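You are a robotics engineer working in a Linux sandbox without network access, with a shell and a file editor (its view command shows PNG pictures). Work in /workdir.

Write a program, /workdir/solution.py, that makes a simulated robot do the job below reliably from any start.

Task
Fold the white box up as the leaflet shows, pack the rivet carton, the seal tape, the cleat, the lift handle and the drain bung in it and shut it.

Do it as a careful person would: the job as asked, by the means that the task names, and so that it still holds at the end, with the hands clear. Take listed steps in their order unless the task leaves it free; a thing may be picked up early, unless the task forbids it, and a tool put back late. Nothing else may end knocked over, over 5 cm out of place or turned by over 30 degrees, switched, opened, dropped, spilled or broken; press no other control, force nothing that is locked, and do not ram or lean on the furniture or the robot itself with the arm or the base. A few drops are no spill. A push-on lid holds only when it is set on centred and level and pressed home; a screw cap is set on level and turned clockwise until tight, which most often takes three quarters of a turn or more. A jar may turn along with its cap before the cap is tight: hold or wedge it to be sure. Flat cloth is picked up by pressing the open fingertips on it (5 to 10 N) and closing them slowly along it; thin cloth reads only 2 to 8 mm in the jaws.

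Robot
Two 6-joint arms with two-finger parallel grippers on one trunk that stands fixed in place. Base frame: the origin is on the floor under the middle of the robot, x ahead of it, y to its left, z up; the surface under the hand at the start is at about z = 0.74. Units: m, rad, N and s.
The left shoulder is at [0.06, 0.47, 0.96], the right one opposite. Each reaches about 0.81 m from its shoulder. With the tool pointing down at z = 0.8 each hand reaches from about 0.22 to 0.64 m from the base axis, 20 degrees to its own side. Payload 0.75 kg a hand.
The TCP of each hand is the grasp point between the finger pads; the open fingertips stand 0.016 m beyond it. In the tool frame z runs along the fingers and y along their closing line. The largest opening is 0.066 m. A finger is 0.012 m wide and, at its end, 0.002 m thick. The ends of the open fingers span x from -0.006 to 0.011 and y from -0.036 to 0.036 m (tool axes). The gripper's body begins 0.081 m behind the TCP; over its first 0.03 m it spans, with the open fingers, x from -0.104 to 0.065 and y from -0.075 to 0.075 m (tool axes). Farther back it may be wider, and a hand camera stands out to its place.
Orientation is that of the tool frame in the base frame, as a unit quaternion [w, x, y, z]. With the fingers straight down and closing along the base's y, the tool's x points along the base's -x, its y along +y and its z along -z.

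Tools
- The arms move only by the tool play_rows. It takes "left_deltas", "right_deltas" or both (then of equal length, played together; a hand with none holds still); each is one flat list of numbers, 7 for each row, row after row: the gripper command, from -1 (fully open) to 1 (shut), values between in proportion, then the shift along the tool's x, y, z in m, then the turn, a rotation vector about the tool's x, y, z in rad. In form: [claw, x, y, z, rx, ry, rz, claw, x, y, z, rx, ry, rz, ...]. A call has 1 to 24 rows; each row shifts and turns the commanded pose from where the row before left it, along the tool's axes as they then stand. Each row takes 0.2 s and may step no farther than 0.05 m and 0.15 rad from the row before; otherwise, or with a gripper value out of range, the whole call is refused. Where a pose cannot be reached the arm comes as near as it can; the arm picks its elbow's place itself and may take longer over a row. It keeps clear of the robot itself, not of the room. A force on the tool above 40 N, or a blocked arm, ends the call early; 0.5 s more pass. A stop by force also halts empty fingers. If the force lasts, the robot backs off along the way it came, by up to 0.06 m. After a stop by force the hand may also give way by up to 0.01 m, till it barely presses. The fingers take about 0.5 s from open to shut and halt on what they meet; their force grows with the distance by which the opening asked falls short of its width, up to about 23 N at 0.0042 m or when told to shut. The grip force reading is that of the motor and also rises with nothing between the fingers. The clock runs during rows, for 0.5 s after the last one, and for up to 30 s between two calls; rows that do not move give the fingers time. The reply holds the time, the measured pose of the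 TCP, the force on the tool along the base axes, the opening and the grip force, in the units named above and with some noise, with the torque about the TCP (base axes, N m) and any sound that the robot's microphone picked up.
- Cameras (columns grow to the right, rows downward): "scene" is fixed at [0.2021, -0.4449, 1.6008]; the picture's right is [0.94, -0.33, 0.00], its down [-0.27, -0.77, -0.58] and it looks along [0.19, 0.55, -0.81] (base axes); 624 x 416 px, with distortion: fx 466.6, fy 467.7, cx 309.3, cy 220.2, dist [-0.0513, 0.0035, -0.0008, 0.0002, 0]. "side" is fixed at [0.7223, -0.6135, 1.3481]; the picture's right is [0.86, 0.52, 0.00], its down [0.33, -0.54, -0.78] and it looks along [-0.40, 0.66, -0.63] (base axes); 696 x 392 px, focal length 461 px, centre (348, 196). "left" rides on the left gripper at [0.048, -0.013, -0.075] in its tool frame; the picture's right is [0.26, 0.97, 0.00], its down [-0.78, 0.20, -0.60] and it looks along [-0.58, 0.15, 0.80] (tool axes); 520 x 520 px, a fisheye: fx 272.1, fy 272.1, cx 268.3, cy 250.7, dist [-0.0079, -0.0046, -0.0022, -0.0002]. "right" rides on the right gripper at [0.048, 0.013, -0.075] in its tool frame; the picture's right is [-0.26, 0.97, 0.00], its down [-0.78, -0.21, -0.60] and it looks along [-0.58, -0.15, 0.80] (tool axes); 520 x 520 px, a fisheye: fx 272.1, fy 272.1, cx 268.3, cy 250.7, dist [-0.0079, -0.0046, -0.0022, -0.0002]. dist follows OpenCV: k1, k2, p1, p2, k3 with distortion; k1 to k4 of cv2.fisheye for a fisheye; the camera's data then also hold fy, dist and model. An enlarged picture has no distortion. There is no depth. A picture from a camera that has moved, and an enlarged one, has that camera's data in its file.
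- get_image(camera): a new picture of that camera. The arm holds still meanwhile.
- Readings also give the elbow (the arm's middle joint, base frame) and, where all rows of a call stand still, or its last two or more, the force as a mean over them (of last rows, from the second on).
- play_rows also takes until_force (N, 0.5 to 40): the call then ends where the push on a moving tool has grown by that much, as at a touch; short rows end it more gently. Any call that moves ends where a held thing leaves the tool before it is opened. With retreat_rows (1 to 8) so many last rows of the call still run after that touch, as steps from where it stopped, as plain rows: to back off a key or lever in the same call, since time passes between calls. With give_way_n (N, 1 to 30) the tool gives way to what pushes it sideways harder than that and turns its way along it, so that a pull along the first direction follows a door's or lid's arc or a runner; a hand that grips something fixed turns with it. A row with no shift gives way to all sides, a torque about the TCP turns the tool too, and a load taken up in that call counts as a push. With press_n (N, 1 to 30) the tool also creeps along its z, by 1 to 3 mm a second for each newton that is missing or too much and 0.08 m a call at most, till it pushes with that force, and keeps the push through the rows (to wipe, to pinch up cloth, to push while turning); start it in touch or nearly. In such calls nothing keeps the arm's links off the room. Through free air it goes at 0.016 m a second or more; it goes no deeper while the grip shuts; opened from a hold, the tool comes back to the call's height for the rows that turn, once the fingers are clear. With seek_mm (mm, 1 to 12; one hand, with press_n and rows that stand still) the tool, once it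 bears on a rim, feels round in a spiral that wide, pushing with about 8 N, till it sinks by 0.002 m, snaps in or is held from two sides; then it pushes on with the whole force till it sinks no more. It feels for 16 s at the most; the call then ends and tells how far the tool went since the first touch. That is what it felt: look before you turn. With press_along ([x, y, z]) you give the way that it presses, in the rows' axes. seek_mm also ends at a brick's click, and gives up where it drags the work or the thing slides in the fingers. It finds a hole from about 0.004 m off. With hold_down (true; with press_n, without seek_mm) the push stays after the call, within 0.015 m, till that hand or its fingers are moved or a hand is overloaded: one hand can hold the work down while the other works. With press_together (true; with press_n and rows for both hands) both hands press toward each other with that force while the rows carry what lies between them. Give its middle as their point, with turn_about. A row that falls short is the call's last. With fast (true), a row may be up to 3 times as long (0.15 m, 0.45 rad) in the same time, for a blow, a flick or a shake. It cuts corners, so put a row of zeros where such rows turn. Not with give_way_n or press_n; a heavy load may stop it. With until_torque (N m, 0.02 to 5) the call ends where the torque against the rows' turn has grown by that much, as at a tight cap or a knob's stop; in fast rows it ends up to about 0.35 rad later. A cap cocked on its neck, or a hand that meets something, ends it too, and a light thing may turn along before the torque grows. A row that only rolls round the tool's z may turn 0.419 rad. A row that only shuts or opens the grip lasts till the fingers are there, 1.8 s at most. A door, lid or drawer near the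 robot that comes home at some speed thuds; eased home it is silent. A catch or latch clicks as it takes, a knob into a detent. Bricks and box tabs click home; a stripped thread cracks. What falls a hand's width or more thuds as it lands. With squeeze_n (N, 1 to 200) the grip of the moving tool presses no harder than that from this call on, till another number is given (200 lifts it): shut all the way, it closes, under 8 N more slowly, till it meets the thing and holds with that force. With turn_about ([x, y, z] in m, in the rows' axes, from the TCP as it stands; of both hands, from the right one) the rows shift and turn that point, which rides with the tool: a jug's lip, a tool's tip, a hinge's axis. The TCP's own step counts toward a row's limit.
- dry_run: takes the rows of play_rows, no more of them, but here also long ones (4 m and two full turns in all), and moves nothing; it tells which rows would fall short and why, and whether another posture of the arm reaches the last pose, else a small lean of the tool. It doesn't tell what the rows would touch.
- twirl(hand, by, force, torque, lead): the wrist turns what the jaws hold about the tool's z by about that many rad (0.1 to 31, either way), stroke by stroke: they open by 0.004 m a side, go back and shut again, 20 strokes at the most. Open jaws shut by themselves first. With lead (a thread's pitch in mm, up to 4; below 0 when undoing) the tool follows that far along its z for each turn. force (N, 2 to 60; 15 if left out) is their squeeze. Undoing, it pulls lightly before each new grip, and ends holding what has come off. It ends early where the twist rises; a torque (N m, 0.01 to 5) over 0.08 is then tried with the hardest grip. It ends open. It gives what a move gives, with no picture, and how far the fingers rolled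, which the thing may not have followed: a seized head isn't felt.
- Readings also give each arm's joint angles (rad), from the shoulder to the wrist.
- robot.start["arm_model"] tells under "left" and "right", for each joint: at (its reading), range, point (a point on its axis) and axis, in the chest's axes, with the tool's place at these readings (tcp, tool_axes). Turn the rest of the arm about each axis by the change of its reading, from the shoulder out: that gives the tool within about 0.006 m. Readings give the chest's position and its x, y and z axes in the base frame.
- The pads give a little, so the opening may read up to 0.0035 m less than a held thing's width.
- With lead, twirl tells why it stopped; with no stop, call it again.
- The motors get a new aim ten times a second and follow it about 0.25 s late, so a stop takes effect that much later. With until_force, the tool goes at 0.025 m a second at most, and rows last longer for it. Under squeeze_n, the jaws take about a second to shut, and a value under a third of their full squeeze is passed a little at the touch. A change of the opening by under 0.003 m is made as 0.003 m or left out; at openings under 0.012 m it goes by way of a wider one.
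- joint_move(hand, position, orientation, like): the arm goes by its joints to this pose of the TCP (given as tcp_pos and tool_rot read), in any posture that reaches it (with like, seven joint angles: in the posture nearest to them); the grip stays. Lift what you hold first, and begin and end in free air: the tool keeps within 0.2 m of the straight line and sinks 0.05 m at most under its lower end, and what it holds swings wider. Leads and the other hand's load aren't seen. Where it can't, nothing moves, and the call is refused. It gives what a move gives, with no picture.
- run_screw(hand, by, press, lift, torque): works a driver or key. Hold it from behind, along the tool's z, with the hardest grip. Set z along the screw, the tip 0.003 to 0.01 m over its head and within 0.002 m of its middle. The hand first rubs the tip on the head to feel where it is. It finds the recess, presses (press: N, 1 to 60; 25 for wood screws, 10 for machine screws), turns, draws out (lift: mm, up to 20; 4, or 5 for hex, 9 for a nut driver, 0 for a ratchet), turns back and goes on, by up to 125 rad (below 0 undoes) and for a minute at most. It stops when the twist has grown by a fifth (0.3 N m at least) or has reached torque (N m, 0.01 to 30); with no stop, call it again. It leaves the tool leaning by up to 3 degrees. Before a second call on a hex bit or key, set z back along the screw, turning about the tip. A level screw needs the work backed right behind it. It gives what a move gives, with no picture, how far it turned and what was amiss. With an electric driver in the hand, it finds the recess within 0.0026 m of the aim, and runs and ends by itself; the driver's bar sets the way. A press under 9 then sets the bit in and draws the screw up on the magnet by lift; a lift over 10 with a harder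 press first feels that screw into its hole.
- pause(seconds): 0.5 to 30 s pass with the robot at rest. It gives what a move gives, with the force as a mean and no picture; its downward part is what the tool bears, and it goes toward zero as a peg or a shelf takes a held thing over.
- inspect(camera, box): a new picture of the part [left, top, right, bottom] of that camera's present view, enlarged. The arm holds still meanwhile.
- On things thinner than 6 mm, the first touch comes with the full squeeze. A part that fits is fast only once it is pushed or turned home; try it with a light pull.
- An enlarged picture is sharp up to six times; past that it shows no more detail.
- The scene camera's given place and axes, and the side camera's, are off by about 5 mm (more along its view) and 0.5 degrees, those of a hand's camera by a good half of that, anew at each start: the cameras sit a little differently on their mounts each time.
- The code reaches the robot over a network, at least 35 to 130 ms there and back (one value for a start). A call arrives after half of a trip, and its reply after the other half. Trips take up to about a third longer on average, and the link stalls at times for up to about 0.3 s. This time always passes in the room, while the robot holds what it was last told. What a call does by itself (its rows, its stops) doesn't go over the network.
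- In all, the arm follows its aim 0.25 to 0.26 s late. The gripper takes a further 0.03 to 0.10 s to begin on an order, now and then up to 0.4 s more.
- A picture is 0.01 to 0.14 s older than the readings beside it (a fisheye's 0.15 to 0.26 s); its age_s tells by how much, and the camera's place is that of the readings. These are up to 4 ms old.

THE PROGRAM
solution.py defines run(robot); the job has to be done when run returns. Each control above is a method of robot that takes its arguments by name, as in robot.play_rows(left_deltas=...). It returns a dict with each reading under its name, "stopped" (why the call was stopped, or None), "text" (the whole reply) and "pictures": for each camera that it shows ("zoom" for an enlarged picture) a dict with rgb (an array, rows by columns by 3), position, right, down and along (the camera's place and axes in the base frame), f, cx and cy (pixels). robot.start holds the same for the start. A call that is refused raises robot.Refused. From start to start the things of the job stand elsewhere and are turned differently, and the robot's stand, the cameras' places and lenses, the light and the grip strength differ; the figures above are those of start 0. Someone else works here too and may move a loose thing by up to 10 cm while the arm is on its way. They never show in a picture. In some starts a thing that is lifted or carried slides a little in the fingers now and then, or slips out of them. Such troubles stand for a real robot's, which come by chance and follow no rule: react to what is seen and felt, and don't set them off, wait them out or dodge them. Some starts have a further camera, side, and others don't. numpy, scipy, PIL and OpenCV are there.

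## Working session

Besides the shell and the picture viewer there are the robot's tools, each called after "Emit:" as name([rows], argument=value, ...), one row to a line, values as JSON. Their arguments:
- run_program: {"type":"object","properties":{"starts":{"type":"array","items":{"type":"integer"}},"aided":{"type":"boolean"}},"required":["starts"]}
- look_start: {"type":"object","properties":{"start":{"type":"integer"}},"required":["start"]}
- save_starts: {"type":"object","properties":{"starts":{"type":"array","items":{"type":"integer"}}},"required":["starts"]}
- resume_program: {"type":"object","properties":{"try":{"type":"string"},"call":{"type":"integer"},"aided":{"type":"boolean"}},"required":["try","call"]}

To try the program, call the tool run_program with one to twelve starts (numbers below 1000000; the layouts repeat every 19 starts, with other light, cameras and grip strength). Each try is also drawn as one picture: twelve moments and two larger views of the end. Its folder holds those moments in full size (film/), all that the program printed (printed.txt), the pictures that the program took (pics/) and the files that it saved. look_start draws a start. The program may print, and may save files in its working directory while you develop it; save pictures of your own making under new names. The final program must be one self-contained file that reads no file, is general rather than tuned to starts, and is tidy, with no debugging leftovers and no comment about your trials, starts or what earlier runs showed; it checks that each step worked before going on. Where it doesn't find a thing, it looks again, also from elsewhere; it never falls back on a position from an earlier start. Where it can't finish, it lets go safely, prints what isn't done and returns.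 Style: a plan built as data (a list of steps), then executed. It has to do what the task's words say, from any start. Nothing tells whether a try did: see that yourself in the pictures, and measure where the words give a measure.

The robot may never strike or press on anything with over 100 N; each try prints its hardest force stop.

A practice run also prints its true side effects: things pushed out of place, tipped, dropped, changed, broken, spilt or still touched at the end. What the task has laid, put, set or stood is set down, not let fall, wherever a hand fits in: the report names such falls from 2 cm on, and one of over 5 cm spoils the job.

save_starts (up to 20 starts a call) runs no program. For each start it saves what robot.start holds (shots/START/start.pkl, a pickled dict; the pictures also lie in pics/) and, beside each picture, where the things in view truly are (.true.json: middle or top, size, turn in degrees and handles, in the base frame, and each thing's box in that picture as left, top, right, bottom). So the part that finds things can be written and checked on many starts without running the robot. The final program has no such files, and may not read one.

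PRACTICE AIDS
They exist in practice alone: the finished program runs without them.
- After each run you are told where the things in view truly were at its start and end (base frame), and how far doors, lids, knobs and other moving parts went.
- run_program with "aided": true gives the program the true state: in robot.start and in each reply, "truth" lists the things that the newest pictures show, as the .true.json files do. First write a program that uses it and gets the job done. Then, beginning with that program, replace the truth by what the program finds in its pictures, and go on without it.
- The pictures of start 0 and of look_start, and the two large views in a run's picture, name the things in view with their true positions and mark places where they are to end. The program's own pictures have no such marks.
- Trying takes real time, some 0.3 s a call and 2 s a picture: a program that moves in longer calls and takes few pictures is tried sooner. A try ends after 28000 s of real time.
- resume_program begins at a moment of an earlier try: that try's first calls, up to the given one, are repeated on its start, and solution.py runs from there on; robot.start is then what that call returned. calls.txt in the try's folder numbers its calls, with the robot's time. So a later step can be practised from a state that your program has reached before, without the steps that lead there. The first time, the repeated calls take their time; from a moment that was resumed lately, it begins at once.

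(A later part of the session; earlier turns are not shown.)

Emit:
run_program(starts=[1,5,7,14,2,3], aided=true)

```text
start 1: the program ran to its end; ended at 333 s after 159 calls; force stops 1, the hardest at 42 N; side effects: kit box front is still touched; picture: runs/060_start1/film.png
truly, at the start (base frame, m): white box middle [0.31, 0.175, 0.741], turned -1.0 degrees; rivet carton middle [0.394, -0.08, 0.75], turned -134.0 degrees; white box inside top [0.31, 0.177, 0.743], turned -1.0 degrees; seal tape middle [0.524, -0.23, 0.749], turned -107.0 degrees; cleat middle [0.368, -0.257, 0.749], turned 150.0 degrees; lift handle middle [0.513, -0.061, 0.75], turned 115.0 degrees; drain bung middle [0.295, -0.109, 0.75], turned 32.0 degrees; voltmeter middle [0.455, -0.345, 0.754], turned -86.0 degrees; lamp rocker middle [0.37, -0.33, 0.759], turned -87.0 degrees; cube relay middle [0.53, -0.355, 0.758], turned -85.0 degrees; lamp rocker middle [0.37, -0.386, 0.759], turned -94.0 degrees; power outlet barrel middle [0.455, -0.42, 0.76], turned -90.0 degrees; cube relay middle [0.53, -0.421, 0.758], turned -93.0 degrees; lamp rocker middle [0.37, -0.442, 0.759], turned -88.0 degrees; white box front wall middle [0.308, 0.074, 0.741], turned to -0.0 degrees (shut 90.0, open 0.0); white box wall top middle [0.307, 0.046, 0.741], turned to -0.0 degrees (shut 90.0, open 0.0)
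truly, at the end (base frame, m): white box middle [0.429, 0.169, 0.742], turned -1.0 degrees; rivet carton middle [0.394, -0.08, 0.75], turned -134.0 degrees; white box inside top [0.429, 0.17, 0.743], turned -1.0 degrees; seal tape middle [0.524, -0.23, 0.749], turned -107.0 degrees; cleat middle [0.368, -0.257, 0.749], turned 150.0 degrees; lift handle middle [0.513, -0.061, 0.75], turned 115.0 degrees; drain bung middle [0.295, -0.109, 0.75], turned 32.0 degrees; white box front wall middle [0.427, 0.068, 0.741], turned to 0.0 degrees (shut 90.0, open 0.0); white box wall top middle [0.427, 0.04, 0.742], turned to 0.2 degrees (shut 90.0, open 0.0); white box left front ear middle [0.301, 0.069, 0.742], turned to 1.0 degrees (shut 90.0, open 0.0); white box left side middle [0.303, 0.171, 0.742], turned to 0.0 degrees (shut 90.0, open 0.0); white box inner wall middle [0.426, 0.012, 0.742], turned to -0.0 degrees (shut 90.0, open 0.0); white box right front ear middle [0.534, 0.065, 0.766], turned to -5.9 degrees (shut 90.0, open 0.0); white box right side middle [0.533, 0.167, 0.766], turned to 85.0 degrees (shut 90.0, open 0.0); white box left back ear middle [0.305, 0.272, 0.742], turned to 0.1 degrees (shut 90.0, open 0.0); white box back wall middle [0.431, 0.27, 0.742], turned to -0.0 degrees (shut 90.0, open 0.0)
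truly, parts that move: white box front wall turns from 90 (shut) to 0 (open) degrees: -0 at the start, -0 to -0 on the way, 0 at the end; white box wall top turns from 90 (shut) to 0 (open) degrees: -0 at the start, -0 to 0.2 on the way, 0.2 at the end; white box lid flap turns from 90 (shut) to 0 (open) degrees: 0 at the start, 0 to 0 on the way, 0 at the end; white box lid turns from 90 (shut) to 0 (open) degrees: 0 at the start, 0 to 0 on the way, 0 at the end; white box left lid wing turns from 90 (shut) to 0 (open) degrees: 0 at the start, 0 to 0.2 on the way, 0.2 at the end; white box back wall turns from 90 (shut) to 0 (open) degrees: -0 at the start, -0.1 to -0 on the way, -0 at the end; white box right back ear turns from 90 (shut) to 0 (open) degrees: 0 at the start, -20.3 to 0 on the way, -6.2 at the end; white box right side turns from 90 (shut) to 0 (open) degrees: 0 at the start, 0 to 145.3 on the way, 85 at the end

start 5: the program ran to its end; ended at 428 s after 214 calls; force stops 0; side effects: kit box is still touched; kit box front is still touched; picture: runs/060_start5/film.png
truly, at the start (base frame, m): white box middle [0.388, 0.142, 0.741], turned -21.0 degrees; rivet carton middle [0.361, -0.146, 0.75], turned 108.0 degrees; white box inside top [0.389, 0.144, 0.743], turned -21.0 degrees; seal tape middle [0.649, -0.194, 0.749], turned -98.0 degrees; cleat middle [0.51, -0.297, 0.749], turned 33.0 degrees; lift handle middle [0.499, -0.057, 0.75], turned 178.0 degrees; drain bung middle [0.538, -0.183, 0.75], turned 31.0 degrees; white box front wall middle [0.352, 0.048, 0.741], turned to -0.0 degrees (shut 90.0, open 0.0); white box wall top middle [0.342, 0.022, 0.741], turned to -0.0 degrees (shut 90.0, open 0.0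); white box inner wall middle [0.333, -0.004, 0.741], turned to -0.0 degrees (shut 90.0, open 0.0); white box left front ear middle [0.234, 0.091, 0.741], turned to -0.0 degrees (shut 90.0, open 0.0); white box left side middle [0.27, 0.187, 0.741], turned to 0.0 degrees (shut 90.0, open 0.0); white box right front ear middle [0.47, 0.002, 0.741], turned to -0.0 degrees (shut 90.0, open 0.0); white box right side middle [0.506, 0.098, 0.741], turned to 0.0 degrees (shut 90.0, open 0.0); white box back wall middle [0.424, 0.237, 0.741], turned to -0.0 degrees (shut 90.0, open 0.0); white box left back ear middle [0.305, 0.281, 0.741], turned to 0.0 degrees (shut 90.0, open 0.0)
truly, at the end (base frame, m): white box middle [0.451, 0.092, 0.742], turned 5.0 degrees; rivet carton middle [0.361, -0.146, 0.75], turned 108.0 degrees; white box inside top [0.451, 0.094, 0.743], turned 5.0 degrees; seal tape middle [0.649, -0.194, 0.749], turned -98.0 degrees; cleat middle [0.51, -0.297, 0.749], turned 33.0 degrees; lift handle middle [0.532, -0.088, 0.75], turned -167.0 degrees; drain bung middle [0.538, -0.183, 0.75], turned 31.0 degrees; white box front wall middle [0.459, -0.008, 0.741], turned to 0.0 degrees (shut 90.0, open 0.0); white box wall top middle [0.462, -0.036, 0.742], turned to 0.2 degrees (shut 90.0, open 0.0); white box inner wall middle [0.464, -0.063, 0.742], turned to 0.1 degrees (shut 90.0, open 0.0); white box left front ear middle [0.334, -0.02, 0.742], turned to 0.5 degrees (shut 90.0, open 0.0); white box right front ear middle [0.566, 0.0, 0.766], turned to -6.7 degrees (shut 90.0, open 0.0); white box left side middle [0.325, 0.082, 0.742], turned to 0.0 degrees (shut 90.0, open 0.0); white box right side middle [0.554, 0.101, 0.766], turned to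 85.2 degrees (shut 90.0, open 0.0); white box left back ear middle [0.317, 0.182, 0.742], turned to 0.1 degrees (shut 90.0, open 0.0); white box back wall middle [0.442, 0.193, 0.742], turned to -0.1 degrees (shut 90.0, open 0.0)
truly, parts that move: white box front wall turns from 90 (shut) to 0 (open) degrees: -0 at the start, -0 to 0.1 on the way, 0 at the end; white box wall top turns from 90 (shut) to 0 (open) degrees: -0 at the start, -0 to 0.2 on the way, 0.2 at the end; white box inner wall turns from 90 (shut) to 0 (open) degrees: -0 at the start, -0 to 0.1 on the way, 0.1 at the end; white box left front ear turns from 90 (shut) to 0 (open) degrees: -0 at the start, -0 to 0.5 on the way, 0.5 at the end; white box left side turns from 90 (shut) to 0 (open) degrees: 0 at the start, 0 to 0.1 on the way, 0 at the end; white box right front ear turns from 90 (shut) to 0 (open) degrees: -0 at the start, -20.8 to 0.1 on the way, -6.7 at the end; white box right side turns from 90 (shut) to 0 (open) degrees: 0 at the start, 0 to 145.5 on the way, 85.2 at the end; white box back wall turns from 90 (shut) to 0 (open) degrees: -0 at the start, -0.5 to -0 on the way, -0.1 at the end

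start 7: the program ran to its end; ended at 344 s after 165 calls; force stops 0; side effects: kit box is still touched; kit box front is still touched; picture: runs/060_start7/film.png
truly, at the start (base frame, m): white box middle [0.354, 0.163, 0.741], turned 20.0 degrees; rivet carton middle [0.525, -0.121, 0.75], turned 4.0 degrees; white box inside top [0.353, 0.165, 0.743], turned 20.0 degrees; seal tape middle [0.54, -0.244, 0.749], turned -53.0 degrees; cleat middle [0.602, -0.03, 0.749], turned 145.0 degrees; lift handle middle [0.435, -0.082, 0.75], turned -31.0 degrees; drain bung middle [0.323, -0.115, 0.75], turned 19.0 degrees; lamp rocker middle [0.37, -0.33, 0.759], turned -87.0 degrees; white box left side middle [0.235, 0.121, 0.741], turned to 0.0 degrees (shut 90.0, open 0.0); white box front wall middle [0.388, 0.068, 0.741], turned to -0.0 degrees (shut 90.0, open 0.0); white box back wall middle [0.32, 0.259, 0.741], turned to -0.0 degrees (shut 90.0, open 0.0); voltmeter middle [0.455, -0.345, 0.754], turned -86.0 degrees; lamp rocker middle [0.37, -0.386, 0.759], turned -94.0 degrees; white box wall top middle [0.397, 0.042, 0.741], turned to -0.0 degrees (shut 90.0, open 0.0); white box left front ear middle [0.269, 0.025, 0.741], turned to -0.0 degrees (shut 90.0, open 0.0); white box left back ear middle [0.201, 0.216, 0.741], turned to 0.0 degrees (shut 90.0, open 0.0)
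truly, at the end (base frame, m): white box middle [0.427, 0.153, 0.742], turned 6.0 degrees; rivet carton middle [0.525, -0.121, 0.75], turned 4.0 degrees; white box inside top [0.427, 0.154, 0.743], turned 6.0 degrees; seal tape middle [0.54, -0.244, 0.749], turned -53.0 degrees; cleat middle [0.602, -0.03, 0.749], turned 145.0 degrees; lift handle middle [0.435, -0.082, 0.75], turned -31.0 degrees; drain bung middle [0.323, -0.115, 0.75], turned 19.0 degrees; white box front wall middle [0.438, 0.052, 0.741], turned to 0.0 degrees (shut 90.0, open 0.0); white box wall top middle [0.441, 0.024, 0.742], turned to 0.1 degrees (shut 90.0, open 0.0); white box inner wall middle [0.444, -0.003, 0.742], turned to 0.0 degrees (shut 90.0, open 0.0); white box left front ear middle [0.313, 0.037, 0.744], turned to 0.2 degrees (shut 90.0, open 0.0); white box right front ear middle [0.545, 0.063, 0.766], turned to -8.7 degrees (shut 90.0, open 0.0); white box left side middle [0.302, 0.139, 0.744], turned to 6.0 degrees (shut 90.0, open 0.0); white box right side middle [0.529, 0.164, 0.766], turned to 85.9 degrees (shut 90.0, open 0.0); white box left back ear middle [0.291, 0.239, 0.744], turned to 0.0 degrees (shut 90.0, open 0.0); white box back wall middle [0.416, 0.253, 0.742], turned to -0.1 degrees (shut 90.0, open 0.0)
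truly, parts that move: white box left side turns from 90 (shut) to 0 (open) degrees: 0 at the start, 0 to 6 on the way, 6 at the end; white box front wall turns from 90 (shut) to 0 (open) degrees: -0 at the start, -0 to 0.1 on the way, 0 at the end; white box back wall turns from 90 (shut) to 0 (open) degrees: -0 at the start, -0.2 to -0 on the way, -0.1 at the end; white box wall top turns from 90 (shut) to 0 (open) degrees: -0 at the start, -0 to 0.2 on the way, 0.1 at the end; white box left front ear turns from 90 (shut) to 0 (open) degrees: -0 at the start, -0 to 0.3 on the way, 0.2 at the end; white box left back ear turns from 90 (shut) to 0 (open) degrees: 0 at the start, 0 to 0 on the way, 0 at the end; white box lid flap turns from 90 (shut) to 0 (open) degrees: 0 at the start, 0 to 0 on the way, 0 at the end; white box lid turns from 90 (shut) to 0 (open) degrees: -0 at the start, -0 to 0.1 on the way, 0 at the end

start 14: the program ran to its end; ended at 369 s after 191 calls; force stops 2, the hardest at 48 N; side effects: none; picture: runs/060_start14/film.png
truly, at the start (base frame, m): white box middle [0.423, 0.274, 0.741], turned -19.0 degrees; rivet carton middle [0.64, 0.089, 0.75], turned 65.0 degrees; white box inside top [0.423, 0.276, 0.743], turned -19.0 degrees; seal tape middle [0.5, 0.009, 0.749], turned 42.0 degrees; cleat middle [0.401, -0.061, 0.749], turned -170.0 degrees; lift handle middle [0.431, -0.177, 0.75], turned 175.0 degrees; drain bung middle [0.538, -0.121, 0.75], turned -26.0 degrees; white box inner wall middle [0.373, 0.126, 0.741], turned to -0.0 degrees (shut 90.0, open 0.0); white box wall top middle [0.382, 0.152, 0.741], turned to -0.0 degrees (shut 90.0, open 0.0); white box front wall middle [0.391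, 0.178, 0.741], turned to -0.0 degrees (shut 90.0, open 0.0); white box left front ear middle [0.271, 0.217, 0.741], turned to -0.0 degrees (shut 90.0, open 0.0); white box left side middle [0.303, 0.315, 0.741], turned to 0.0 degrees (shut 90.0, open 0.0); white box right front ear middle [0.51, 0.137, 0.741], turned to -0.0 degrees (shut 90.0, open 0.0); white box right side middle [0.542, 0.234, 0.741], turned to 0.0 degrees (shut 90.0, open 0.0); lamp rocker middle [0.42, -0.23, 0.759], turned -87.0 degrees; white box back wall middle [0.455, 0.37, 0.741], turned to -0.0 degrees (shut 90.0, open 0.0)
truly, at the end (base frame, m): white box middle [0.427, 0.195, 0.742], turned -16.0 degrees; rivet carton middle [0.64, 0.089, 0.75], turned 65.0 degrees; white box inside top [0.427, 0.196, 0.743], turned -16.0 degrees; seal tape middle [0.502, 0.009, 0.749], turned 43.0 degrees; cleat middle [0.401, -0.061, 0.749], turned -170.0 degrees; lift handle middle [0.431, -0.177, 0.75], turned 175.0 degrees; drain bung middle [0.538, -0.121, 0.75], turned -26.0 degrees; white box front wall middle [0.399, 0.097, 0.742], turned to 0.0 degrees (shut 90.0, open 0.0); white box wall top middle [0.391, 0.071, 0.742], turned to 0.2 degrees (shut 90.0, open 0.0); white box inner wall middle [0.384, 0.044, 0.742], turned to 0.1 degrees (shut 90.0, open 0.0); white box left front ear middle [0.277, 0.131, 0.742], turned to 0.1 degrees (shut 90.0, open 0.0); white box left side middle [0.305, 0.229, 0.742], turned to 0.0 degrees (shut 90.0, open 0.0); white box right front ear middle [0.502, 0.067, 0.766], turned to -8.6 degrees (shut 90.0, open 0.0); white box right side middle [0.526, 0.166, 0.766], turned to 85.6 degrees (shut 90.0, open 0.0); white box left back ear middle [0.333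, 0.326, 0.742], turned to 0.0 degrees (shut 90.0, open 0.0); white box back wall middle [0.454, 0.292, 0.742], turned to 0.0 degrees (shut 90.0, open 0.0)
truly, parts that move: white box inner wall turns from 90 (shut) to 0 (open) degrees: -0 at the start, -0 to 0.1 on the way, 0.1 at the end; white box wall top turns from 90 (shut) to 0 (open) degrees: -0 at the start, -0.1 to 0.2 on the way, 0.2 at the end; white box front wall turns from 90 (shut) to 0 (open) degrees: -0 at the start, -0 to -0 on the way, 0 at the end; white box left front ear turns from 90 (shut) to 0 (open) degrees: -0 at the start, -0 to 0.1 on the way, 0.1 at the end; white box left side turns from 90 (shut) to 0 (open) degrees: 0 at the start, 0 to 0 on the way, 0 at the end; white box right front ear turns from 90 (shut) to 0 (open) degrees: -0 at the start, -25.2 to 0.1 on the way, -8.6 at the end; white box right side turns from 90 (shut) to 0 (open) degrees: 0 at the start, 0 to 147.3 on the way, 85.6 at the end; white box back wall turns from 90 (shut) to 0 (open) degrees: -0 at the start, -0.1 to -0 on the way, 0 at the end

start 2: the program ran to its end; ended at 256 s after 139 calls; force stops 0; side effects: kit box front is still touched; picture: runs/060_start2/film.png
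truly, at the start (base frame, m): white box middle [0.385, 0.121, 0.741], turned -11.0 degrees; rivet carton middle [0.479, -0.115, 0.75], turned 160.0 degrees; white box inside top [0.386, 0.123, 0.743], turned -11.0 degrees; seal tape middle [0.472, -0.257, 0.749], turned -120.0 degrees; cleat middle [0.576, -0.063, 0.749], turned 158.0 degrees; lift handle middle [0.625, -0.219, 0.75], turned -1.0 degrees; drain bung middle [0.357, -0.17, 0.75], turned 26.0 degrees; voltmeter middle [0.455, -0.345, 0.754], turned -86.0 degrees; cube relay middle [0.53, -0.355, 0.758], turned -85.0 degrees; lamp rocker middle [0.37, -0.33, 0.759], turned -87.0 degrees; power outlet barrel middle [0.455, -0.42, 0.76], turned -90.0 degrees; lamp rocker middle [0.37, -0.386, 0.759], turned -94.0 degrees; cube relay middle [0.53, -0.421, 0.758], turned -93.0 degrees; lamp rocker middle [0.37, -0.442, 0.759], turned -88.0 degrees; main switch grip middle [0.455, -0.488, 0.756], turned -96.0 degrees; white box left side middle [0.261, 0.145, 0.741], turned to 0.0 degrees (shut 90.0, open 0.0)
truly, at the end (base frame, m): white box middle [0.307, 0.19, 0.742], turned 4.0 degrees; rivet carton middle [0.479, -0.115, 0.75], turned 160.0 degrees; white box inside top [0.307, 0.192, 0.743], turned 4.0 degrees; seal tape middle [0.472, -0.257, 0.749], turned -120.0 degrees; cleat middle [0.576, -0.063, 0.749], turned 158.0 degrees; lift handle middle [0.625, -0.219, 0.75], turned -1.0 degrees; drain bung middle [0.357, -0.17, 0.75], turned 26.0 degrees; white box front wall middle [0.315, 0.089, 0.741], turned to 0.0 degrees (shut 90.0, open 0.0); white box wall top middle [0.317, 0.062, 0.742], turned to 0.1 degrees (shut 90.0, open 0.0); white box inner wall middle [0.319, 0.034, 0.742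], turned to 0.0 degrees (shut 90.0, open 0.0); white box right front ear middle [0.44, 0.097, 0.744], turned to 0.1 degrees (shut 90.0, open 0.0); white box right side middle [0.433, 0.199, 0.744], turned to 6.4 degrees (shut 90.0, open 0.0); white box left front ear middle [0.189, 0.079, 0.742], turned to 0.1 degrees (shut 90.0, open 0.0); white box left side middle [0.182, 0.181, 0.742], turned to 0.0 degrees (shut 90.0, open 0.0); white box back wall middle [0.3, 0.291, 0.742], turned to -0.1 degrees (shut 90.0, open 0.0); white box right back ear middle [0.426, 0.3, 0.744], turned to 0.0 degrees (shut 90.0, open 0.0)
truly, parts that move: white box left side turns from 90 (shut) to 0 (open) degrees: 0 at the start, 0 to 0 on the way, 0 at the end; white box left lid wing turns from 90 (shut) to 0 (open) degrees: 0 at the start, 0 to 0 on the way, 0 at the end; white box lid flap turns from 90 (shut) to 0 (open) degrees: 0 at the start, 0 to 0 on the way, 0 at the end; white box back wall turns from 90 (shut) to 0 (open) degrees: -0 at the start, -0.2 to -0 on the way, -0.1 at the end; white box lid turns from 90 (shut) to 0 (open) degrees: 0 at the start, 0 to 0 on the way, 0 at the end; white box left back ear turns from 90 (shut) to 0 (open) degrees: 0 at the start, 0 to 0 on the way, 0 at the end; white box right back ear turns from 90 (shut) to 0 (open) degrees: 0 at the start, 0 to 0 on the way, 0 at the end; white box right lid wing turns from 90 (shut) to 0 (open) degrees: 0 at the start, 0 to 0 on the way, 0 at the end

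start 3: the program ran to its end; ended at 330 s after 170 calls; force stops 0; side effects: kit box is still touched; kit box front is still touched; picture: runs/060_start3/film.png
truly, at the start (base frame, m): white box middle [0.336, 0.142, 0.741], turned 24.0 degrees; rivet carton middle [0.4, -0.235, 0.75], turned 0.0 degrees; white box inside top [0.336, 0.144, 0.743], turned 24.0 degrees; seal tape middle [0.334, -0.148, 0.749], turned 163.0 degrees; cleat middle [0.498, -0.054, 0.749], turned -15.0 degrees; lift handle middle [0.548, -0.193, 0.75], turned 118.0 degrees; drain bung middle [0.45, -0.172, 0.75], turned -18.0 degrees; white box right side middle [0.451, 0.194, 0.741], turned to 0.0 degrees (shut 90.0, open 0.0); lamp rocker middle [0.32, -0.28, 0.759], turned -87.0 degrees; white box front wall middle [0.378, 0.05, 0.741], turned to -0.0 degrees (shut 90.0, open 0.0); white box right front ear middle [0.493, 0.101, 0.741], turned to -0.0 degrees (shut 90.0, open 0.0); voltmeter middle [0.405, -0.295, 0.754], turned -86.0 degrees; white box back wall middle [0.295, 0.235, 0.741], turned to -0.0 degrees (shut 90.0, open 0.0); white box wall top middle [0.389, 0.025, 0.741], turned to -0.0 degrees (shut 90.0, open 0.0); white box right back ear middle [0.41, 0.286, 0.741], turned to 0.0 degrees (shut 90.0, open 0.0); white box inner wall middle [0.401, 0.0, 0.741], turned to -0.0 degrees (shut 90.0, open 0.0)
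truly, at the end (base frame, m): white box middle [0.427, 0.156, 0.742], turned 3.0 degrees; rivet carton middle [0.4, -0.235, 0.75], turned 0.0 degrees; white box inside top [0.427, 0.157, 0.743], turned 3.0 degrees; seal tape middle [0.334, -0.148, 0.749], turned 163.0 degrees; cleat middle [0.498, -0.054, 0.749], turned -15.0 degrees; lift handle middle [0.548, -0.193, 0.75], turned 118.0 degrees; drain bung middle [0.45, -0.172, 0.75], turned -18.0 degrees; white box front wall middle [0.433, 0.055, 0.741], turned to 0.0 degrees (shut 90.0, open 0.0); white box wall top middle [0.435, 0.027, 0.742], turned to 0.1 degrees (shut 90.0, open 0.0); white box inner wall middle [0.436, -0.001, 0.742], turned to -0.0 degrees (shut 90.0, open 0.0); white box left front ear middle [0.307, 0.046, 0.742], turned to 0.1 degrees (shut 90.0, open 0.0); white box right front ear middle [0.54, 0.06, 0.766], turned to -7.7 degrees (shut 90.0, open 0.0); white box left side middle [0.301, 0.149, 0.742], turned to 0.0 degrees (shut 90.0, open 0.0); white box right side middle [0.531, 0.162, 0.766], turned to 85.4 degrees (shut 90.0, open 0.0); white box left back ear middle [0.296, 0.249, 0.742], turned to 0.2 degrees (shut 90.0, open 0.0); white box back wall middle [0.422, 0.257, 0.742], turned to -0.1 degrees (shut 90.0, open 0.0)
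truly, parts that move: white box right side turns from 90 (shut) to 0 (open) degrees: 0 at the start, 0 to 146.7 on the way, 85.4 at the end; white box front wall turns from 90 (shut) to 0 (open) degrees: -0 at the start, -0 to -0 on the way, 0 at the end; white box right front ear turns from 90 (shut) to 0 (open) degrees: -0 at the start, -23.6 to -0 on the way, -7.7 at the end; white box back wall turns from 90 (shut) to 0 (open) degrees: -0 at the start, -0.2 to -0 on the way, -0.1 at the end; white box wall top turns from 90 (shut) to 0 (open) degrees: -0 at the start, -0 to 0.1 on the way, 0.1 at the end; white box right back ear turns from 90 (shut) to 0 (open) degrees: 0 at the start, -23.9 to 0 on the way, -7.8 at the end; white box inner wall turns from 90 (shut) to 0 (open) degrees: -0 at the start, -0 to -0 on the way, -0 at the end; white box lid flap turns from 90 (shut) to 0 (open) degrees: 0 at the start, 0 to 0 on the way, 0 at the end
```

```bash
cd /workdir && bash dev/t.sh 060; for s in 1 5 7 2; do echo "== $s"; grep -E "edge|grip" runs/060_start$s/out.txt | cut -c1-250; done; cat dev/devtools.py | sed -n '/def show/,/def compare/p'
```

```text
# 060_start1 73 fold the far side up t=136.3
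?? call 26 (-2, 'right joints', 19) survey>tour
TROUBLE 101 fold the near side up - the side did not come off the table ['fold_side', 'start_side']
TROUBLE 132 fold the near side up - the side did not come off the table ['fold_side', 'start_side']
!! call 158 ['stopped in row 4 (left hand): the force on the tool passed its limit at 42 N 
TROUBLE 158 fold the near side up - stopped in row 4 (left hand): the force on the tool passed its limit at 42 N 
# 060_start14 110 fold the far side up t=191.5
TROUBLE 66 fold the far side up - the side did not come off the table ['fold_side', 'start_side']
?? call 68 (-1, 'left joints', 3) stand_back>let_go
?? call 70 (-1, 'left joints', 0) stand_back>park>go
!! call 132 ['stopped in row 4 (left hand): the force on the tool passed its limit at 42 N 
TROUBLE 132 fold the near side up - stopped in row 4 (left hand): the force on the tool passed its limit at 42 N 
!! call 158 ['stopped in row 3 (left hand): the force on the tool passed its limit at 48 N 
TROUBLE 158 fold the near side up - stopped in row 3 (left hand): the force on the tool passed its limit at 48 N 
TROUBLE 190 fold the near side up - the side did not come off the table ['fold_side', 'start_side']
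# 060_start2 39 find the blank and the things t=76.0
?? call 43 (-4, 'right things', 8) fold_side>make_room>slide>press>go
?? call 69 (-11, 'right things', 5) fold_side>start_side>go
?? call 73 (-2, 'right things', 8) fold_side>start_side>press>go
TROUBLE 84 fold the far side up - the side did not come off the table ['fold_side', 'start_side']
?? call 86 (-4, 'left joints', 3) stand_back>let_go
?? call 88 (-4, 'left joints', 0) stand_back>park>go
TROUBLE 112 fold the far side up - the side did not come off the table ['fold_side', 'start_side']
TROUBLE 138 fold the far side up - the side did not come off the table ['fold_side', 'start_side']
# 060_start3 73 fold the far side up t=130.7
?? call 26 (-1, 'right joints', 19) survey>tour
TROUBLE 102 fold the near side up - the side did not come off the table ['fold_side', 'start_side']
TROUBLE 135 fold the near side up - the side did not come off the table ['fold_side', 'start_side']
TROUBLE 169 fold the near side up - the side did not come off the table ['fold_side', 'start_side']
# 060_start5 120 fold the far side up t=214.2
TROUBLE 77 fold the far side up - the side did not come off the table ['fold_side', 'start_side']
?? call 143 (-1, 'the other arm', 5) fold_side>start_side
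TROUBLE 149 fold the near side up - the side did not come off the table ['fold_side', 'start_side']
?? call 172 (-1, 'the other arm', 0) fold_side>start_side
?? call 176 (-1, 'the other arm', 5) fold_side>start_side
TROUBLE 182 fold the near side up - the side did not come off the table ['fold_side', 'start_side']
?? call 203 (-1, 'the other arm', 0) fold_side>start_side
?? call 207 (-1, 'the other arm', 5) fold_side>start_side
TROUBLE 213 fold the near side up - the side did not come off the table ['fold_side', 'start_side']
# 060_start7 72 fold the far side up t=135.0
TROUBLE 101 fold the near side up - the side did not come off the table ['fold_side', 'start_side']
TROUBLE 132 fold the near side up - the side did not come off the table ['fold_side', 'start_side']
TROUBLE 164 fold the near side up - the side did not come off the table ['fold_side', 'start_side']
== 1
49 edge | l [ 97.8 -47.9  38.6] e[-5.7 14.1 -5.6] F[16.7 -5.7  2.5] g61.6 | r [-27.2 -77.6   6.8] e[-12.2  -3.6   0.4] F[-3.6 -3.4 27.3] g60.3
95 edge | l [-85.  -58.9  42.4] e[18.5  3.1 -1.8] F[-0.9  0.6 -3. ] g59.8 | r [ 19.3 -81.    7.6] e[ 4.3 -7.   1.3] F[-4.1 -8.8 29.8] g59.8
126 edge | l [-86.3 -57.7  41. ] e[17.2  4.3 -3.2] F[-1.3  0.5 -3. ] g59.8 | r [ 17.3 -78.9   7.6] e[ 2.3 -4.9  1.3] F[-3.5 -6.7 29.5] g60.1
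== 5
71 edge | l [ 64.1 -61.5  18.9] e[-39.4   0.5 -25.3] F[ 6.9 -5.5 -3. ] g60.0 | r [-31.9 -72.3   6.6] e[-16.9   1.7   0.2] F[-4.1 -4.  28.5] g59.3
96 edge | l [ 87.3 -48.1  31.9] e[-16.2  13.9 -12.4] F[13.6 -2.7  1.4] g61.4 | r [-28.7 -71.1   6.5] e[-13.7   2.9   0.1] F[-2.9 -3.1 27.2] g59.0
143 edge | l [-77.1 -52.   37.7] e[26.4 10.  -6.6] F[-0.8  0.9 -2. ] g60.0 | r [ 17.6 -80.4   6.4] e[ 2.6 -6.4 -0. ] F[-3.1 -3.8 26.2] g59.8
176 edge | l [-76.4 -50.7  36.3] e[27.1 11.3 -7.9] F[-0.6 -0.  -2.5] g60.0 | r [ 16.1 -78.6   6.4] e[ 1.1 -4.6 -0. ] F[-0.1 -2.8 25.4] g60.2
207 edge | l [-77.2 -52.4  38.5] e[26.3  9.6 -5.8] F[-0.7  1.3 -1.4] g60.0 | r [ 14.5 -78.1   6.4] e[-0.5 -4.1 -0. ] F[-4.3 -6.6 27.6] g60.5
== 7
48 edge | l [105.5 -48.9  37.6] e[ 2.  13.1 -6.7] F[15.8 -7.5  2.2] g62.0 | r [-19.6 -72.    7.1] e[-4.6  2.   0.7] F[-4.3 -2.1 28. ] g60.4
95 edge | l [-82.7 -54.   37.1] e[20.9  8.  -7.2] F[ 0.2  0.1 -2.8] g60.0 | r [ 14.4 -78.8   7.1] e[-0.6 -4.8  0.8] F[-4.5 -3.9 27.1] g60.0
126 edge | l [-83.  -53.8  36.5] e[20.5  8.2 -7.8] F[-0.2  0.5 -2.8] g60.0 | r [ 15.7 -78.9   7.3] e[ 0.7 -4.9  0.9] F[-5.1 -7.  28.6] g59.8
158 edge | l [-79.6 -52.2  36.6] e[23.9  9.8 -7.7] F[-0.2  0.3 -3.3] g60.0 | r [ 15.  -77.9   7.5] e[ 0.  -3.9  1.1] F[-1.2 -2.6 28. ] g59.8
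== 2
78 edge | l [ 63.5 -65.8  18.3] e[-40.   -3.8 -26. ] F[ 7.2 -5.9 -2.8] g59.6 | r [-32.  -74.4   6.2] e[-17.   -0.4  -0.2] F[-3.1 -0.8 24.5] g59.6
106 edge | l [ 68.9 -57.2  23.8] e[-34.6   4.8 -20.5] F[ 6.4 -5.6 -2.6] g59.6 | r [-25.2 -74.8   6.1] e[-10.2  -0.8  -0.3] F[-3.2 -5.6 28.4] g59.6
132 edge | l [ 65.5 -61.9  25. ] e[-38.    0.1 -19.3] F[ 5.1 -5.3 -2.6] g59.6 | r [-29.4 -75.    6.1] e[-14.4  -1.   -0.3] F[-2.4 -1.2 25.6] g59.8
def show(tag, *hands):
    rig = JOB.rig
    print(rig.robot.n, tag, *[f"| {h[0]} {JOB.local(h)} e{(rig.tip(h)[:3,3]-rig.goal[h].p)@rz(JOB.box.yaw)*1000} F{np.array(rig.reply.get(h+'_mean force',rig.reply[h+'_ft_force']))@rz(JOB.box.yaw)} g{rig.gap(h)*1000:.1f}" for h in hands or HANDS])
def peek(u=0, v=0, r=0.2, cams=('scene',), w=20):
    for c in cams: JOB.rig.look(c, JOB.box.t[:3, 3] + rz(JOB.box.yaw) @ [u, v, w] / 1000, r) if r else JOB.rig.look(c)
    print('    pic', JOB.rig.robot.n, truth_line())
def true_angle(name):
    for t in JOB.rig.robot.truth or []:
        if t['name'] == 'white box ' + name: return t['now']
    return -1
TRUE_NAME = {'front wall': 'front', 'wall top': 'top', 'inner wall': 'inner', 'back wall': 'back', 'lid': 'lid', 'lid flap': 'flap'}
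for a_, b_ in (('left', 'near'), ('right', 'far')):
    TRUE_NAME.update({a_ + ' side': b_, a_ + ' front ear': b_ + ' front ear', a_ + ' back ear': b_ + ' back ear', a_ + ' lid wing': b_ + ' wing'})
def short(n): return ''.join(w[0] for w in n.split()) if ' ' in n else n
LAST = {}
_move = Rig.move
def move_checked(self, speed=0.1, rest=0, trims=None, squeeze=200, **paths):
    P = {h: paths.get(h, self.goal[h]) for h in HANDS}; P = {h: p if isinstance(p, list) else [p] for h, p in P.items()}; worst = (0,)
    for k in range(max(map(len, P.values()))):
        for n, v in self.rooms(**{h: p[min(k, len(p) - 1)] for h, p in P.items()}).items():
            if n.split()[0] in paths or n.startswith('the'): worst = min(worst, (round(v * 1000), n, k))
    if worst[0] < 0: print('  ?? call', self.robot.n + 1, worst, where())
    return _move(self, speed, rest, trims, squeeze, **paths)
Rig.move = move_checked

def where(): return '>'.join(f.name for f in traceback.extract_stack() if hasattr(Job, f.name))

def why(**paths):
    paths = {h: p if isinstance(p, list) else [p] for h, p in paths.items()}
    return '%d %s@%d' % min((round(v * 1000), n, k) for k in range(max(map(len, paths.values()))) for n, v in JOB.rig.rooms(**{h: p[min(k, len(p) - 1)] for h, p in paths.items()}).items())

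def compare(box, views, matched, sought, loose):
```

```bash
cd /workdir && ls runs/055_start1 | head -20; ls runs | tail -12; F=$(ls runs/055_start1/*.py 2>/dev/null | head -1); echo $F; [ -n "$F" ] && { sed -n '/^def ear_pinch/,/^def side_push/p' $F; sed -n '/def fold_side/,/def raise_side/p' $F; }; grep -n "ear_pinch" -r dev/*.py | head
```

```text
calls.txt
film
film.png
log.pkl
out.txt
p002_scene.jpg
p003_side.jpg
p005_left.jpg
p007_left.jpg
p009_left.jpg
p011_left.jpg
p013_left.jpg
p016_left.jpg
p018_left.jpg
p021_right.jpg
p023_right.jpg
p025_right.jpg
p027_right.jpg
p030_right.jpg
p032_right.jpg
055_start7
055_start9
056_start9
057_start9
058_start9
059_start1
060_start1
060_start14
060_start2
060_start3
060_start5
060_start7
runs/055_start1/solution.py
def ear_pinch(box, s, u=105.2, v=-132, gap=36, force=5):
    """The jaws across the end of a flat front ear, the inner finger at u, in the slit beside it."""
    return at(box, (s * (u + gap / 2), v, 0), -UP, 90, gap, -force * UP)


def side_push(box, s, angle, clear=0):
    def fold_side(self, s):
        name = SIDES[s]

        def paths(box):
            yield {"left": [side_push(box, s, 19, 10), side_push(box, s, 150)], "right": front_pins(box)[0]}
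            if box[name] < 14:
                yield {"left": [ear_skim(box, s, 106, -144)] + ear_roll(box, s, (25, 48))}

        if self.box[name] < 82:
            self.make_room(paths)
            if self.box[name] < 14:
                self.start_side(s)
            self.raise_side(s)
        require(self.box[name] > 80, "the side does not stay up")

    def start_side(self, s):
        """Pinch the side's front ear by its edges and roll it up, so that the side stays off the table."""
        rig, name = self.rig, SIDES[s]
        self.park("right")
        self.go("left", ear_skim(self.box, s, 106, -144), 0.014)
        self.watch("left")
        rig.move(speed=0.03, left=[ear_skim(self.box, s, 106, -144), ear_skim(self.box, s, 102, -143)])
        rig.settle("left", 0.001, (1, 0, 1))
        rig.move(speed=0.03, left=ear_skim(self.box, s, 102, -129.5))
        rig.move(speed=0.03, left=rig.goal["left"].but(push=-5 * UP))
        rig.move(rest=2, left=ear_pinch(self.box, s, 104, -130.5).but(gap=0.03))
        show("pinch", "left")
        require(rig.gap("left") > 0.033, "the ear was not pinched")
        self.box.t[:2, 3] += (rig.tip("left")[:3, 3] - ear_pinch(self.box, s).p)[:2]
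        rig.move(speed=0.06, left=ear_roll(self.box, s, (8, 18, 28, 38, 48)), rest=5)
        rig.move(speed=0.06, left=ear_roll(self.box, s, (38, 28)) + [ear_roll(self.box, s, [22])[0].but(gap=0.048)], rest=1)
        self.box[name] = 20
        self.go("left", side_push(self.box, s, 20, 12), 0.05)
        self.watch("left", shift=0.025, loose={name: (0, 40)})
        require(self.box[name] > 12, "the side did not come off the table")

    def raise_side(self, s):
dev/e11.py:4:    P=lambda v,shut: ear_pinch(j.box,s,v,shut,90)
dev/job_old.py:163:            return ear_pinch(box, s, u, v, 50, 0).but(UP * 0.001)
dev/job_old.py:177:        rig.move(rest=2, left=ear_pinch(self.box, s, 104, -130.5).but(gap=0.03))
dev/job_old.py:181:        self.box.t[:2, 3] += (rig.tip("left")[:3, 3] - ear_pinch(self.box, s).p)[:2]
```

```bash
cd /workdir && F=runs/055_start1/solution.py; sed -n '/^def ear_skim/,/^def [a-df-z]/p' $F | head -30; grep -A8 "^def ear_roll" $F; for s in 5 9; do grep -E "pinch|TROUB" -A1 runs/055_start$s/out.txt | cut -c1-220 | head -12; done; for r in 056_start9 057_start9 058_start9; do echo $r; cat runs/$r/out.txt | cut -c1-230 | head -14; done
```

```text
def ear_skim(box, s, u, v):
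    return ear_pinch(box, s, u, v, 50, 0).but(UP * 0.001)


def lid_raise(box):
def ear_roll(box, s, angles):
    return [swung(box, SIDES[s], ear_pinch(box, s), a).but(gap=0.03) for a in angles]


def wall_lift(box, angle, out=0, higher=0):
    """The lower finger of the open hand under the front wall, which stands at angle."""
    v, up = polar(np.interp(angle, [25, 60], [68, 40]), angle) + polar(1.5, angle - 90)
    return at(box, (0, -76.5 - v - out, 1.5 + up + higher), lean(45, 90), 180, 64, finger=-90)

90 pinch | l [ 124.6 -128.7    0.7] e[2.6 1.8 0.7] F[ 6.9 -5.5  1.2] g34.8
  !! call 91 ['stopped in row 9 (left hand): the held thing left the tool; the commanded pose is now the measured one'] stopped in row 9 (left hand): the held thing left the tool; the commanded pose is now the measured o
--
  TROUBLE 98 fold the far side up - the side did not come off the table ['fold_side', 'start_side']
    pic 99 off[ 2 -1]0
--
120 pinch | l [ 125.  -128.3    0.8] e[3.  2.2 0.8] F[ 6.5 -6.5  2.7] g33.0
  TROUBLE 120 fold the far side up - the ear was not pinched ['fold_side', 'start_side']
    pic 121 off[1 5]2
--
140 pinch | l [ 125.9 -128.8    0.7] e[3.9 1.7 0.7] F[ 5.9 -5.3  2.2] g35.0
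  !! call 141 ['stopped in row 9 (left hand): the held thing left the tool; the commanded pose is now the measured one'] stopped in row 9 (left hand): the held thing left the tool; the commanded pose is now the measured 
98 pinch | l [ 124.7 -128.5    0.7] e[2.7 2.  0.7] F[ 5.4 -2.6  1.1] g34.3
  !! call 99 ['stopped in row 7 (left hand): the held thing left the tool; the commanded pose is now the measured one'] stopped in row 7 (left hand): the held thing left the tool; the commanded pose is now the measured o
--
  TROUBLE 106 fold the far side up - the side did not come off the table ['fold_side', 'start_side']
    pic 107 off[6 1]0
--
127 pinch | l [ 124.  -130.3    0.6] e[2.  0.2 0.6] F[ 5.3 -3.3  0.7] g34.3
  !! call 128 ['stopped in row 7 (left hand): the held thing left the tool; the commanded pose is now the measured one'] stopped in row 7 (left hand): the held thing left the tool; the commanded pose is now the measured 
--
  TROUBLE 135 fold the far side up - the side did not come off the table ['fold_side', 'start_side']
    pic 136 off[6 0]0
--
056_start9
    place -43 > 5 [310. 260.  -2.] ['7 right joints@0', '11 left things@0']
  ?? call 49 (-1, 'right joints', 4) fold_side>make_room>slide
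  ?? call 50 (-1, 'right joints', 0) fold_side>make_room>slide>lift
    seen 54 939/1003 off[4 3]0
    seen 67 838/895 off[5 3]1
    seen 80 850/900 off[4 3]-0
    seen 93 878/943 off[4 3]-0
    seen 98 850/894 off[5 3]-0
== snap 98 above t=150.8
106 pinch | l [ 123.6 -131.     0.9] e[ 1.6 -0.5  0.9] F[ 3.5 -1.8  0.6] g34.7
    pic 107 off[-3 -4]5
108 6 | l [ 123.  -132.     2.5] e[-0.2 -0.   0.2] F[ 3.7 -3.1  4.4] g34.5
    pic 109 off[-4 -6]5 far=5
110 12 | l [ 122.9 -132.1    4.2] e[-0.1 -0.1 -0.4] F[ 2.8 -1.3  4.9] g34.3
057_start9
-38 right deck@0
  ?? call 102 (-26, 'right deck', 21) press>go
  File "solution.py", line 2049, in move_checked
    return _move(self, speed, rest, trims, squeeze, **paths)
  File "solution.py", line 984, in move
    self.guard(todo)
  File "solution.py", line 1088, in guard
    raise Trouble(f"no room ({kind})")
<run_path>.Trouble: no room (right deck)

== snap 101 end t=159.4
058_start9
    place -8 > 5 [310. 239.   9.] ['6 right joints@0']
    seen 111 850/906 off[4 2]0
    seen 123 911/964 off[5 1]1
    seen 133 914/966 off[5 1]1
    seen 146 914/960 off[6 1]1
== snap 146 placed t=207.0
2 right joints@0
155 H11 | l [118.1 -58.2   6.8] e[-3.3  1.8  2.1] F[13.9 -5.1 -3.1] g61.4 | r [ -9.8 -76.9   6.8] e[ 0.2 -4.9  0.4] F[-5.3 -6.8 25.8] g59.8
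    pic 156 off[4 2]1
157 20 | l [ 98.7 -61.9  23.2] e[-20.2  -1.9   1.4] F[ 4.9 -3.9 -2.7] g60.0 | r [-10.2 -76.8   6.7] e[-0.2 -4.8  0.3] F[ -6.1 -10.4  26.9] g59.7
    pic 158 off[2 3]2
    seen 163 953/1025 far~-0 off[6 1]1 far=0
== snap 163 placed t=232.6
2 right joints@0
```

```bash
cd /workdir && cat > /tmp/q.py <<'E'
exec(open('/workdir/dev/q0.py').read())
for n in ('far','far front ear','front'):
    i=INDEX[n]; print(n,(np.array(OUTLINES[i])*1000).round(1).tolist(), Box(0,0,0).frames()[1][i])
E
python3 /tmp/q.py; cat dev/x1.py; for s in 1 2 7 14 3 5; do grep snap runs/060_start$s/out.txt | tr '\n' ' '; echo; done; sed -n '/^def run/,$p' dev/devtools.py | head -40
```

```text
far [[101.5, -74.0], [151.0, -74.0], [151.0, 74.0], [101.5, 74.0]] [0.102 0.    0.741]
far front ear [[105.2, -73.0], [105.2, -133.5], [139.0, -133.5], [149.2, -113.5], [149.2, -73.0]] [ 0.127 -0.073  0.741]
front [[103.0, -76.5], [103.0, -125.6], [-103.0, -125.6], [-103.0, -76.5]] [ 0.    -0.076  0.741]
def wing_pinch(box, s, steps):
    name, path = SIDES[s] + " wing", []
    for a, skew in steps:
        along, across = polar(42, 180 - a - skew)
        gap = across + 3 + (along + 7 * np.sign(skew)) * np.tan(np.radians(skew))
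        path.append(grip(box.copy({name: 180 - skew}), name, (96.5 + along) * s, 225, 8 * s - 90, 1, gap, gap / 2 - across - 1.5))
    return path
def experiment(j):
    rig=j.rig; s=1; self=j
    for steps in ([(74,38),(100,24),(125,4),(138,-12),(150,-24),(165,0)],):
        self.go("left", backed(wing_pinch(self.box,s,steps)[0], 0.105, OPEN))
        self.watch("left", loose={"back": (20, 65)})
        P=wing_pinch(self.box,s,steps); print(why(left=P,right=rig.goal['right']))
        rig.move(speed=0.07, left=P[0].but(gap=OPEN))
        rig.settle("left", 0.002, tries=2)
        for g,st in zip(P,steps):
            rig.move(speed=0.05, left=g)
            show(f'{st} {g.gap*1000:.0f} {rig.reply["left_gripper_force"]}', "left"), peek(r=0,cams=['left'])
        rig.move(speed=0.07, left=wing_pinch(self.box, s, ((145,8), (125,17), (105,25), (90,32))))
        self.let_go("left", OPEN, 0.105); peek()
== snap 40 find the blank and the things t=79.7 == snap 73 fold the far side up t=136.3 == snap 159 end t=333.2 
== snap 39 find the blank and the things t=76.0 == snap 139 end t=254.7 
== snap 40 find the blank and the things t=79.1 == snap 72 fold the far side up t=135.0 == snap 165 end t=342.7 
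== snap 39 find the blank and the things t=74.3 == snap 110 fold the far side up t=191.5 == snap 191 end t=368.1 
== snap 40 find the blank and the things t=75.8 == snap 73 fold the far side up t=130.7 == snap 170 end t=328.9 
== snap 39 find the blank and the things t=78.6 == snap 120 fold the far side up t=214.2 == snap 214 end t=426.7 
def run(robot):
    global JOB
    spy = Spy(robot)
    if STATE:
        spy.n, d = pickle.loads(zlib.decompress(base64.b64decode(STATE))); JOB = unplain(d); JOB.rig.robot = spy
    else: JOB = Job(spy)
    spy.rig = JOB.rig
    try: experiment(JOB)
    except Exception: print(*[l for l in traceback.format_exc().split("\n") if "~~" not in l and "^^" not in l][-8:], sep="\n")
    pickle.dump(spy.log, open('log.pkl', 'wb')); snap('end')
def show(tag, *hands):
    rig = JOB.rig
    print(rig.robot.n, tag, *[f"| {h[0]} {JOB.local(h)} e{(rig.tip(h)[:3,3]-rig.goal[h].p)@rz(JOB.box.yaw)*1000} F{np.array(rig.reply.get(h+'_mean force',rig.reply[h+'_ft_force']))@rz(JOB.box.yaw)} g{rig.gap(h)*1000:.1f}" for h in hands or HANDS])
def peek(u=0, v=0, r=0.2, cams=('scene',), w=20):
    for c in cams: JOB.rig.look(c, JOB.box.t[:3, 3] + rz(JOB.box.yaw) @ [u, v, w] / 1000, r) if r else JOB.rig.look(c)
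    print('    pic', JOB.rig.robot.n, truth_line())
def true_angle(name):
    for t in JOB.rig.robot.truth or []:
        if t['name'] == 'white box ' + name: return t['now']
    return -1
TRUE_NAME = {'front wall': 'front', 'wall top': 'top', 'inner wall': 'inner', 'back wall': 'back', 'lid': 'lid', 'lid flap': 'flap'}
for a_, b_ in (('left', 'near'), ('right', 'far')):
    TRUE_NAME.update({a_ + ' side': b_, a_ + ' front ear': b_ + ' front ear', a_ + ' back ear': b_ + ' back ear', a_ + ' lid wing': b_ + ' wing'})
def short(n): return ''.join(w[0] for w in n.split()) if ' ' in n else n
LAST = {}
_move = Rig.move
def move_checked(self, speed=0.1, rest=0, trims=None, squeeze=200, **paths):
    P = {h: paths.get(h, self.goal[h]) for h in HANDS}; P = {h: p if isinstance(p, list) else [p] for h, p in P.items()}; worst = (0,)
    for k in range(max(map(len, P.values()))):
        for n, v in self.rooms(**{h: p[min(k, len(p) - 1)] for h, p in P.items()}).items():
            if n.split()[0] in paths or n.startswith('the'): worst = min(worst, (round(v * 1000), n, k))
    if worst[0] < 0: print('  ?? call', self.robot.n + 1, worst, where())
    return _move(self, speed, rest, trims, squeeze, **paths)
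Rig.move = move_checked

def where(): return '>'.join(f.name for f in traceback.extract_stack() if hasattr(Job, f.name))

def why(**paths):
    paths = {h: p if isinstance(p, list) else [p] for h, p in paths.items()}
    return '%d %s@%d' % min((round(v * 1000), n, k) for k in range(max(map(len, paths.values()))) for n, v in JOB.rig.rooms(**{h: p[min(k, len(p) - 1)] for h, p in paths.items()}).items())
```

```bash
cd /workdir && python3 - <<'E'
exec(open('dev/ed.py').read())
put('moves','''
def edge_lift(box, s, side=0, ear=0, squeeze=0, lift=0, out=0):
    """The outer fingertip bears on the edge of a side's front ear and drags it upwards; side and ear are their angles."""
    v, rise = polar(33, ear)
    u, up = polar(47.7 + out, side) + polar(rise - 1.5, side + 90)
    outward, upward = polar(lift, side + 90) - polar(squeeze, side)
    return at(box, (s * (101.5 + u), -73 - v, 1.5 + up), lean(9, 90 + 90 * s), -90, 60, (s * outward, 0, upward), 90 - 90 * s)
''')
cut('moves','firm_pin')
put('job','''
    def fold_side(self, s):
        name = SIDES[s]

        def paths(box):
            yield {"left": [side_push(box, s, 19, 10), side_push(box, s, 150)], "right": front_pins(box)[0]}
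            if box[name] < 14:
                yield {"left": [edge_lift(box, s, out=9), edge_lift(box, s, 50, 30)], "right": front_pins(box)[0]}

        if self.box[name] < 82:
            self.make_room(paths)
            if self.box[name] < 14:
                self.start_side(s)
            self.raise_side(s)
        require(self.box[name] > 80, "the side does not stay up")

    def start_side(self, s):
        """Drag the front ear up a little by its edge, and use it as a lever to bend the side off the table."""
        rig, box, name = self.rig, self.box, SIDES[s]
        self.go("left", edge_lift(box, s, out=9), 0.012)
        rig.settle("left", 0.0015, tries=2)
        self.hold(front_pins(box)[0])
        rig.move(speed=0.03, left=[edge_lift(box, s, lift=-2, out=9), edge_lift(box, s, squeeze=5, lift=-3)])
        rig.move(speed=0.045, rest=3, left=[edge_lift(box, s, squeeze=14, lift=-3)]
                 + [edge_lift(box, s, *angles, 14, 4) for angles in ((0, 0), (5, 25), (20, 30), (35, 30), (50, 30))])
        show("edge"), peek()
        rig.move(left=[edge_lift(box, s, 22, 15, 4), edge_lift(box, s, 15, 15, out=14)])
        self.box[name] = 20
        self.lift("left")
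        self.watch("left", shift=0.03, loose={name: (0, 40), ear_name(s, -1): (0, 40)})
        require(self.box[name] > 12, "the side did not come off the table")
''')
E
cat > dev/x1.py <<'E'
def experiment(j):
    rig=j.rig; s=-1; self=j
    def start(self,s):
        rig, box, name = self.rig, self.box, SIDES[s]
        self.go("left", edge_lift(box, s, out=9), 0.012)
        rig.settle("left", 0.0015, tries=2)
        self.hold(front_pins(box)[0]); snap('placed')
        rig.move(speed=0.03, left=[edge_lift(box, s, lift=-2, out=9), edge_lift(box, s, squeeze=5, lift=-3)])
        rig.move(speed=0.045, left=[edge_lift(box, s, squeeze=14, lift=-3)]); show('H'); peek(r=0,cams=['left'])
        for angles in ((0, 0), (2,12),(5, 25), (20, 30), (35, 30), (50, 30)):
            rig.move(speed=0.045, left=edge_lift(box, s, *angles, 14, 4)); show(str(angles)); peek(r=0,cams=['left'])
        rig.move(left=[edge_lift(box, s, 22, 15, 4), edge_lift(box, s, 15, 15, out=14)])
        self.box[name] = 20
        self.lift("left")
        self.watch("left", shift=0.03, loose={name: (0, 40), ear_name(s, -1): (0, 40)})
        require(self.box[name] > 12, "the side did not come off the table")
    Job.start_side=start
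    j.fold_side(s)
E
python3 dev/mk.py x1 060_start1/ 73 2>&1 | tail -1; python3 dev/mk.py x1 060_start1 73
```

```text
IndexError: list index out of range
```

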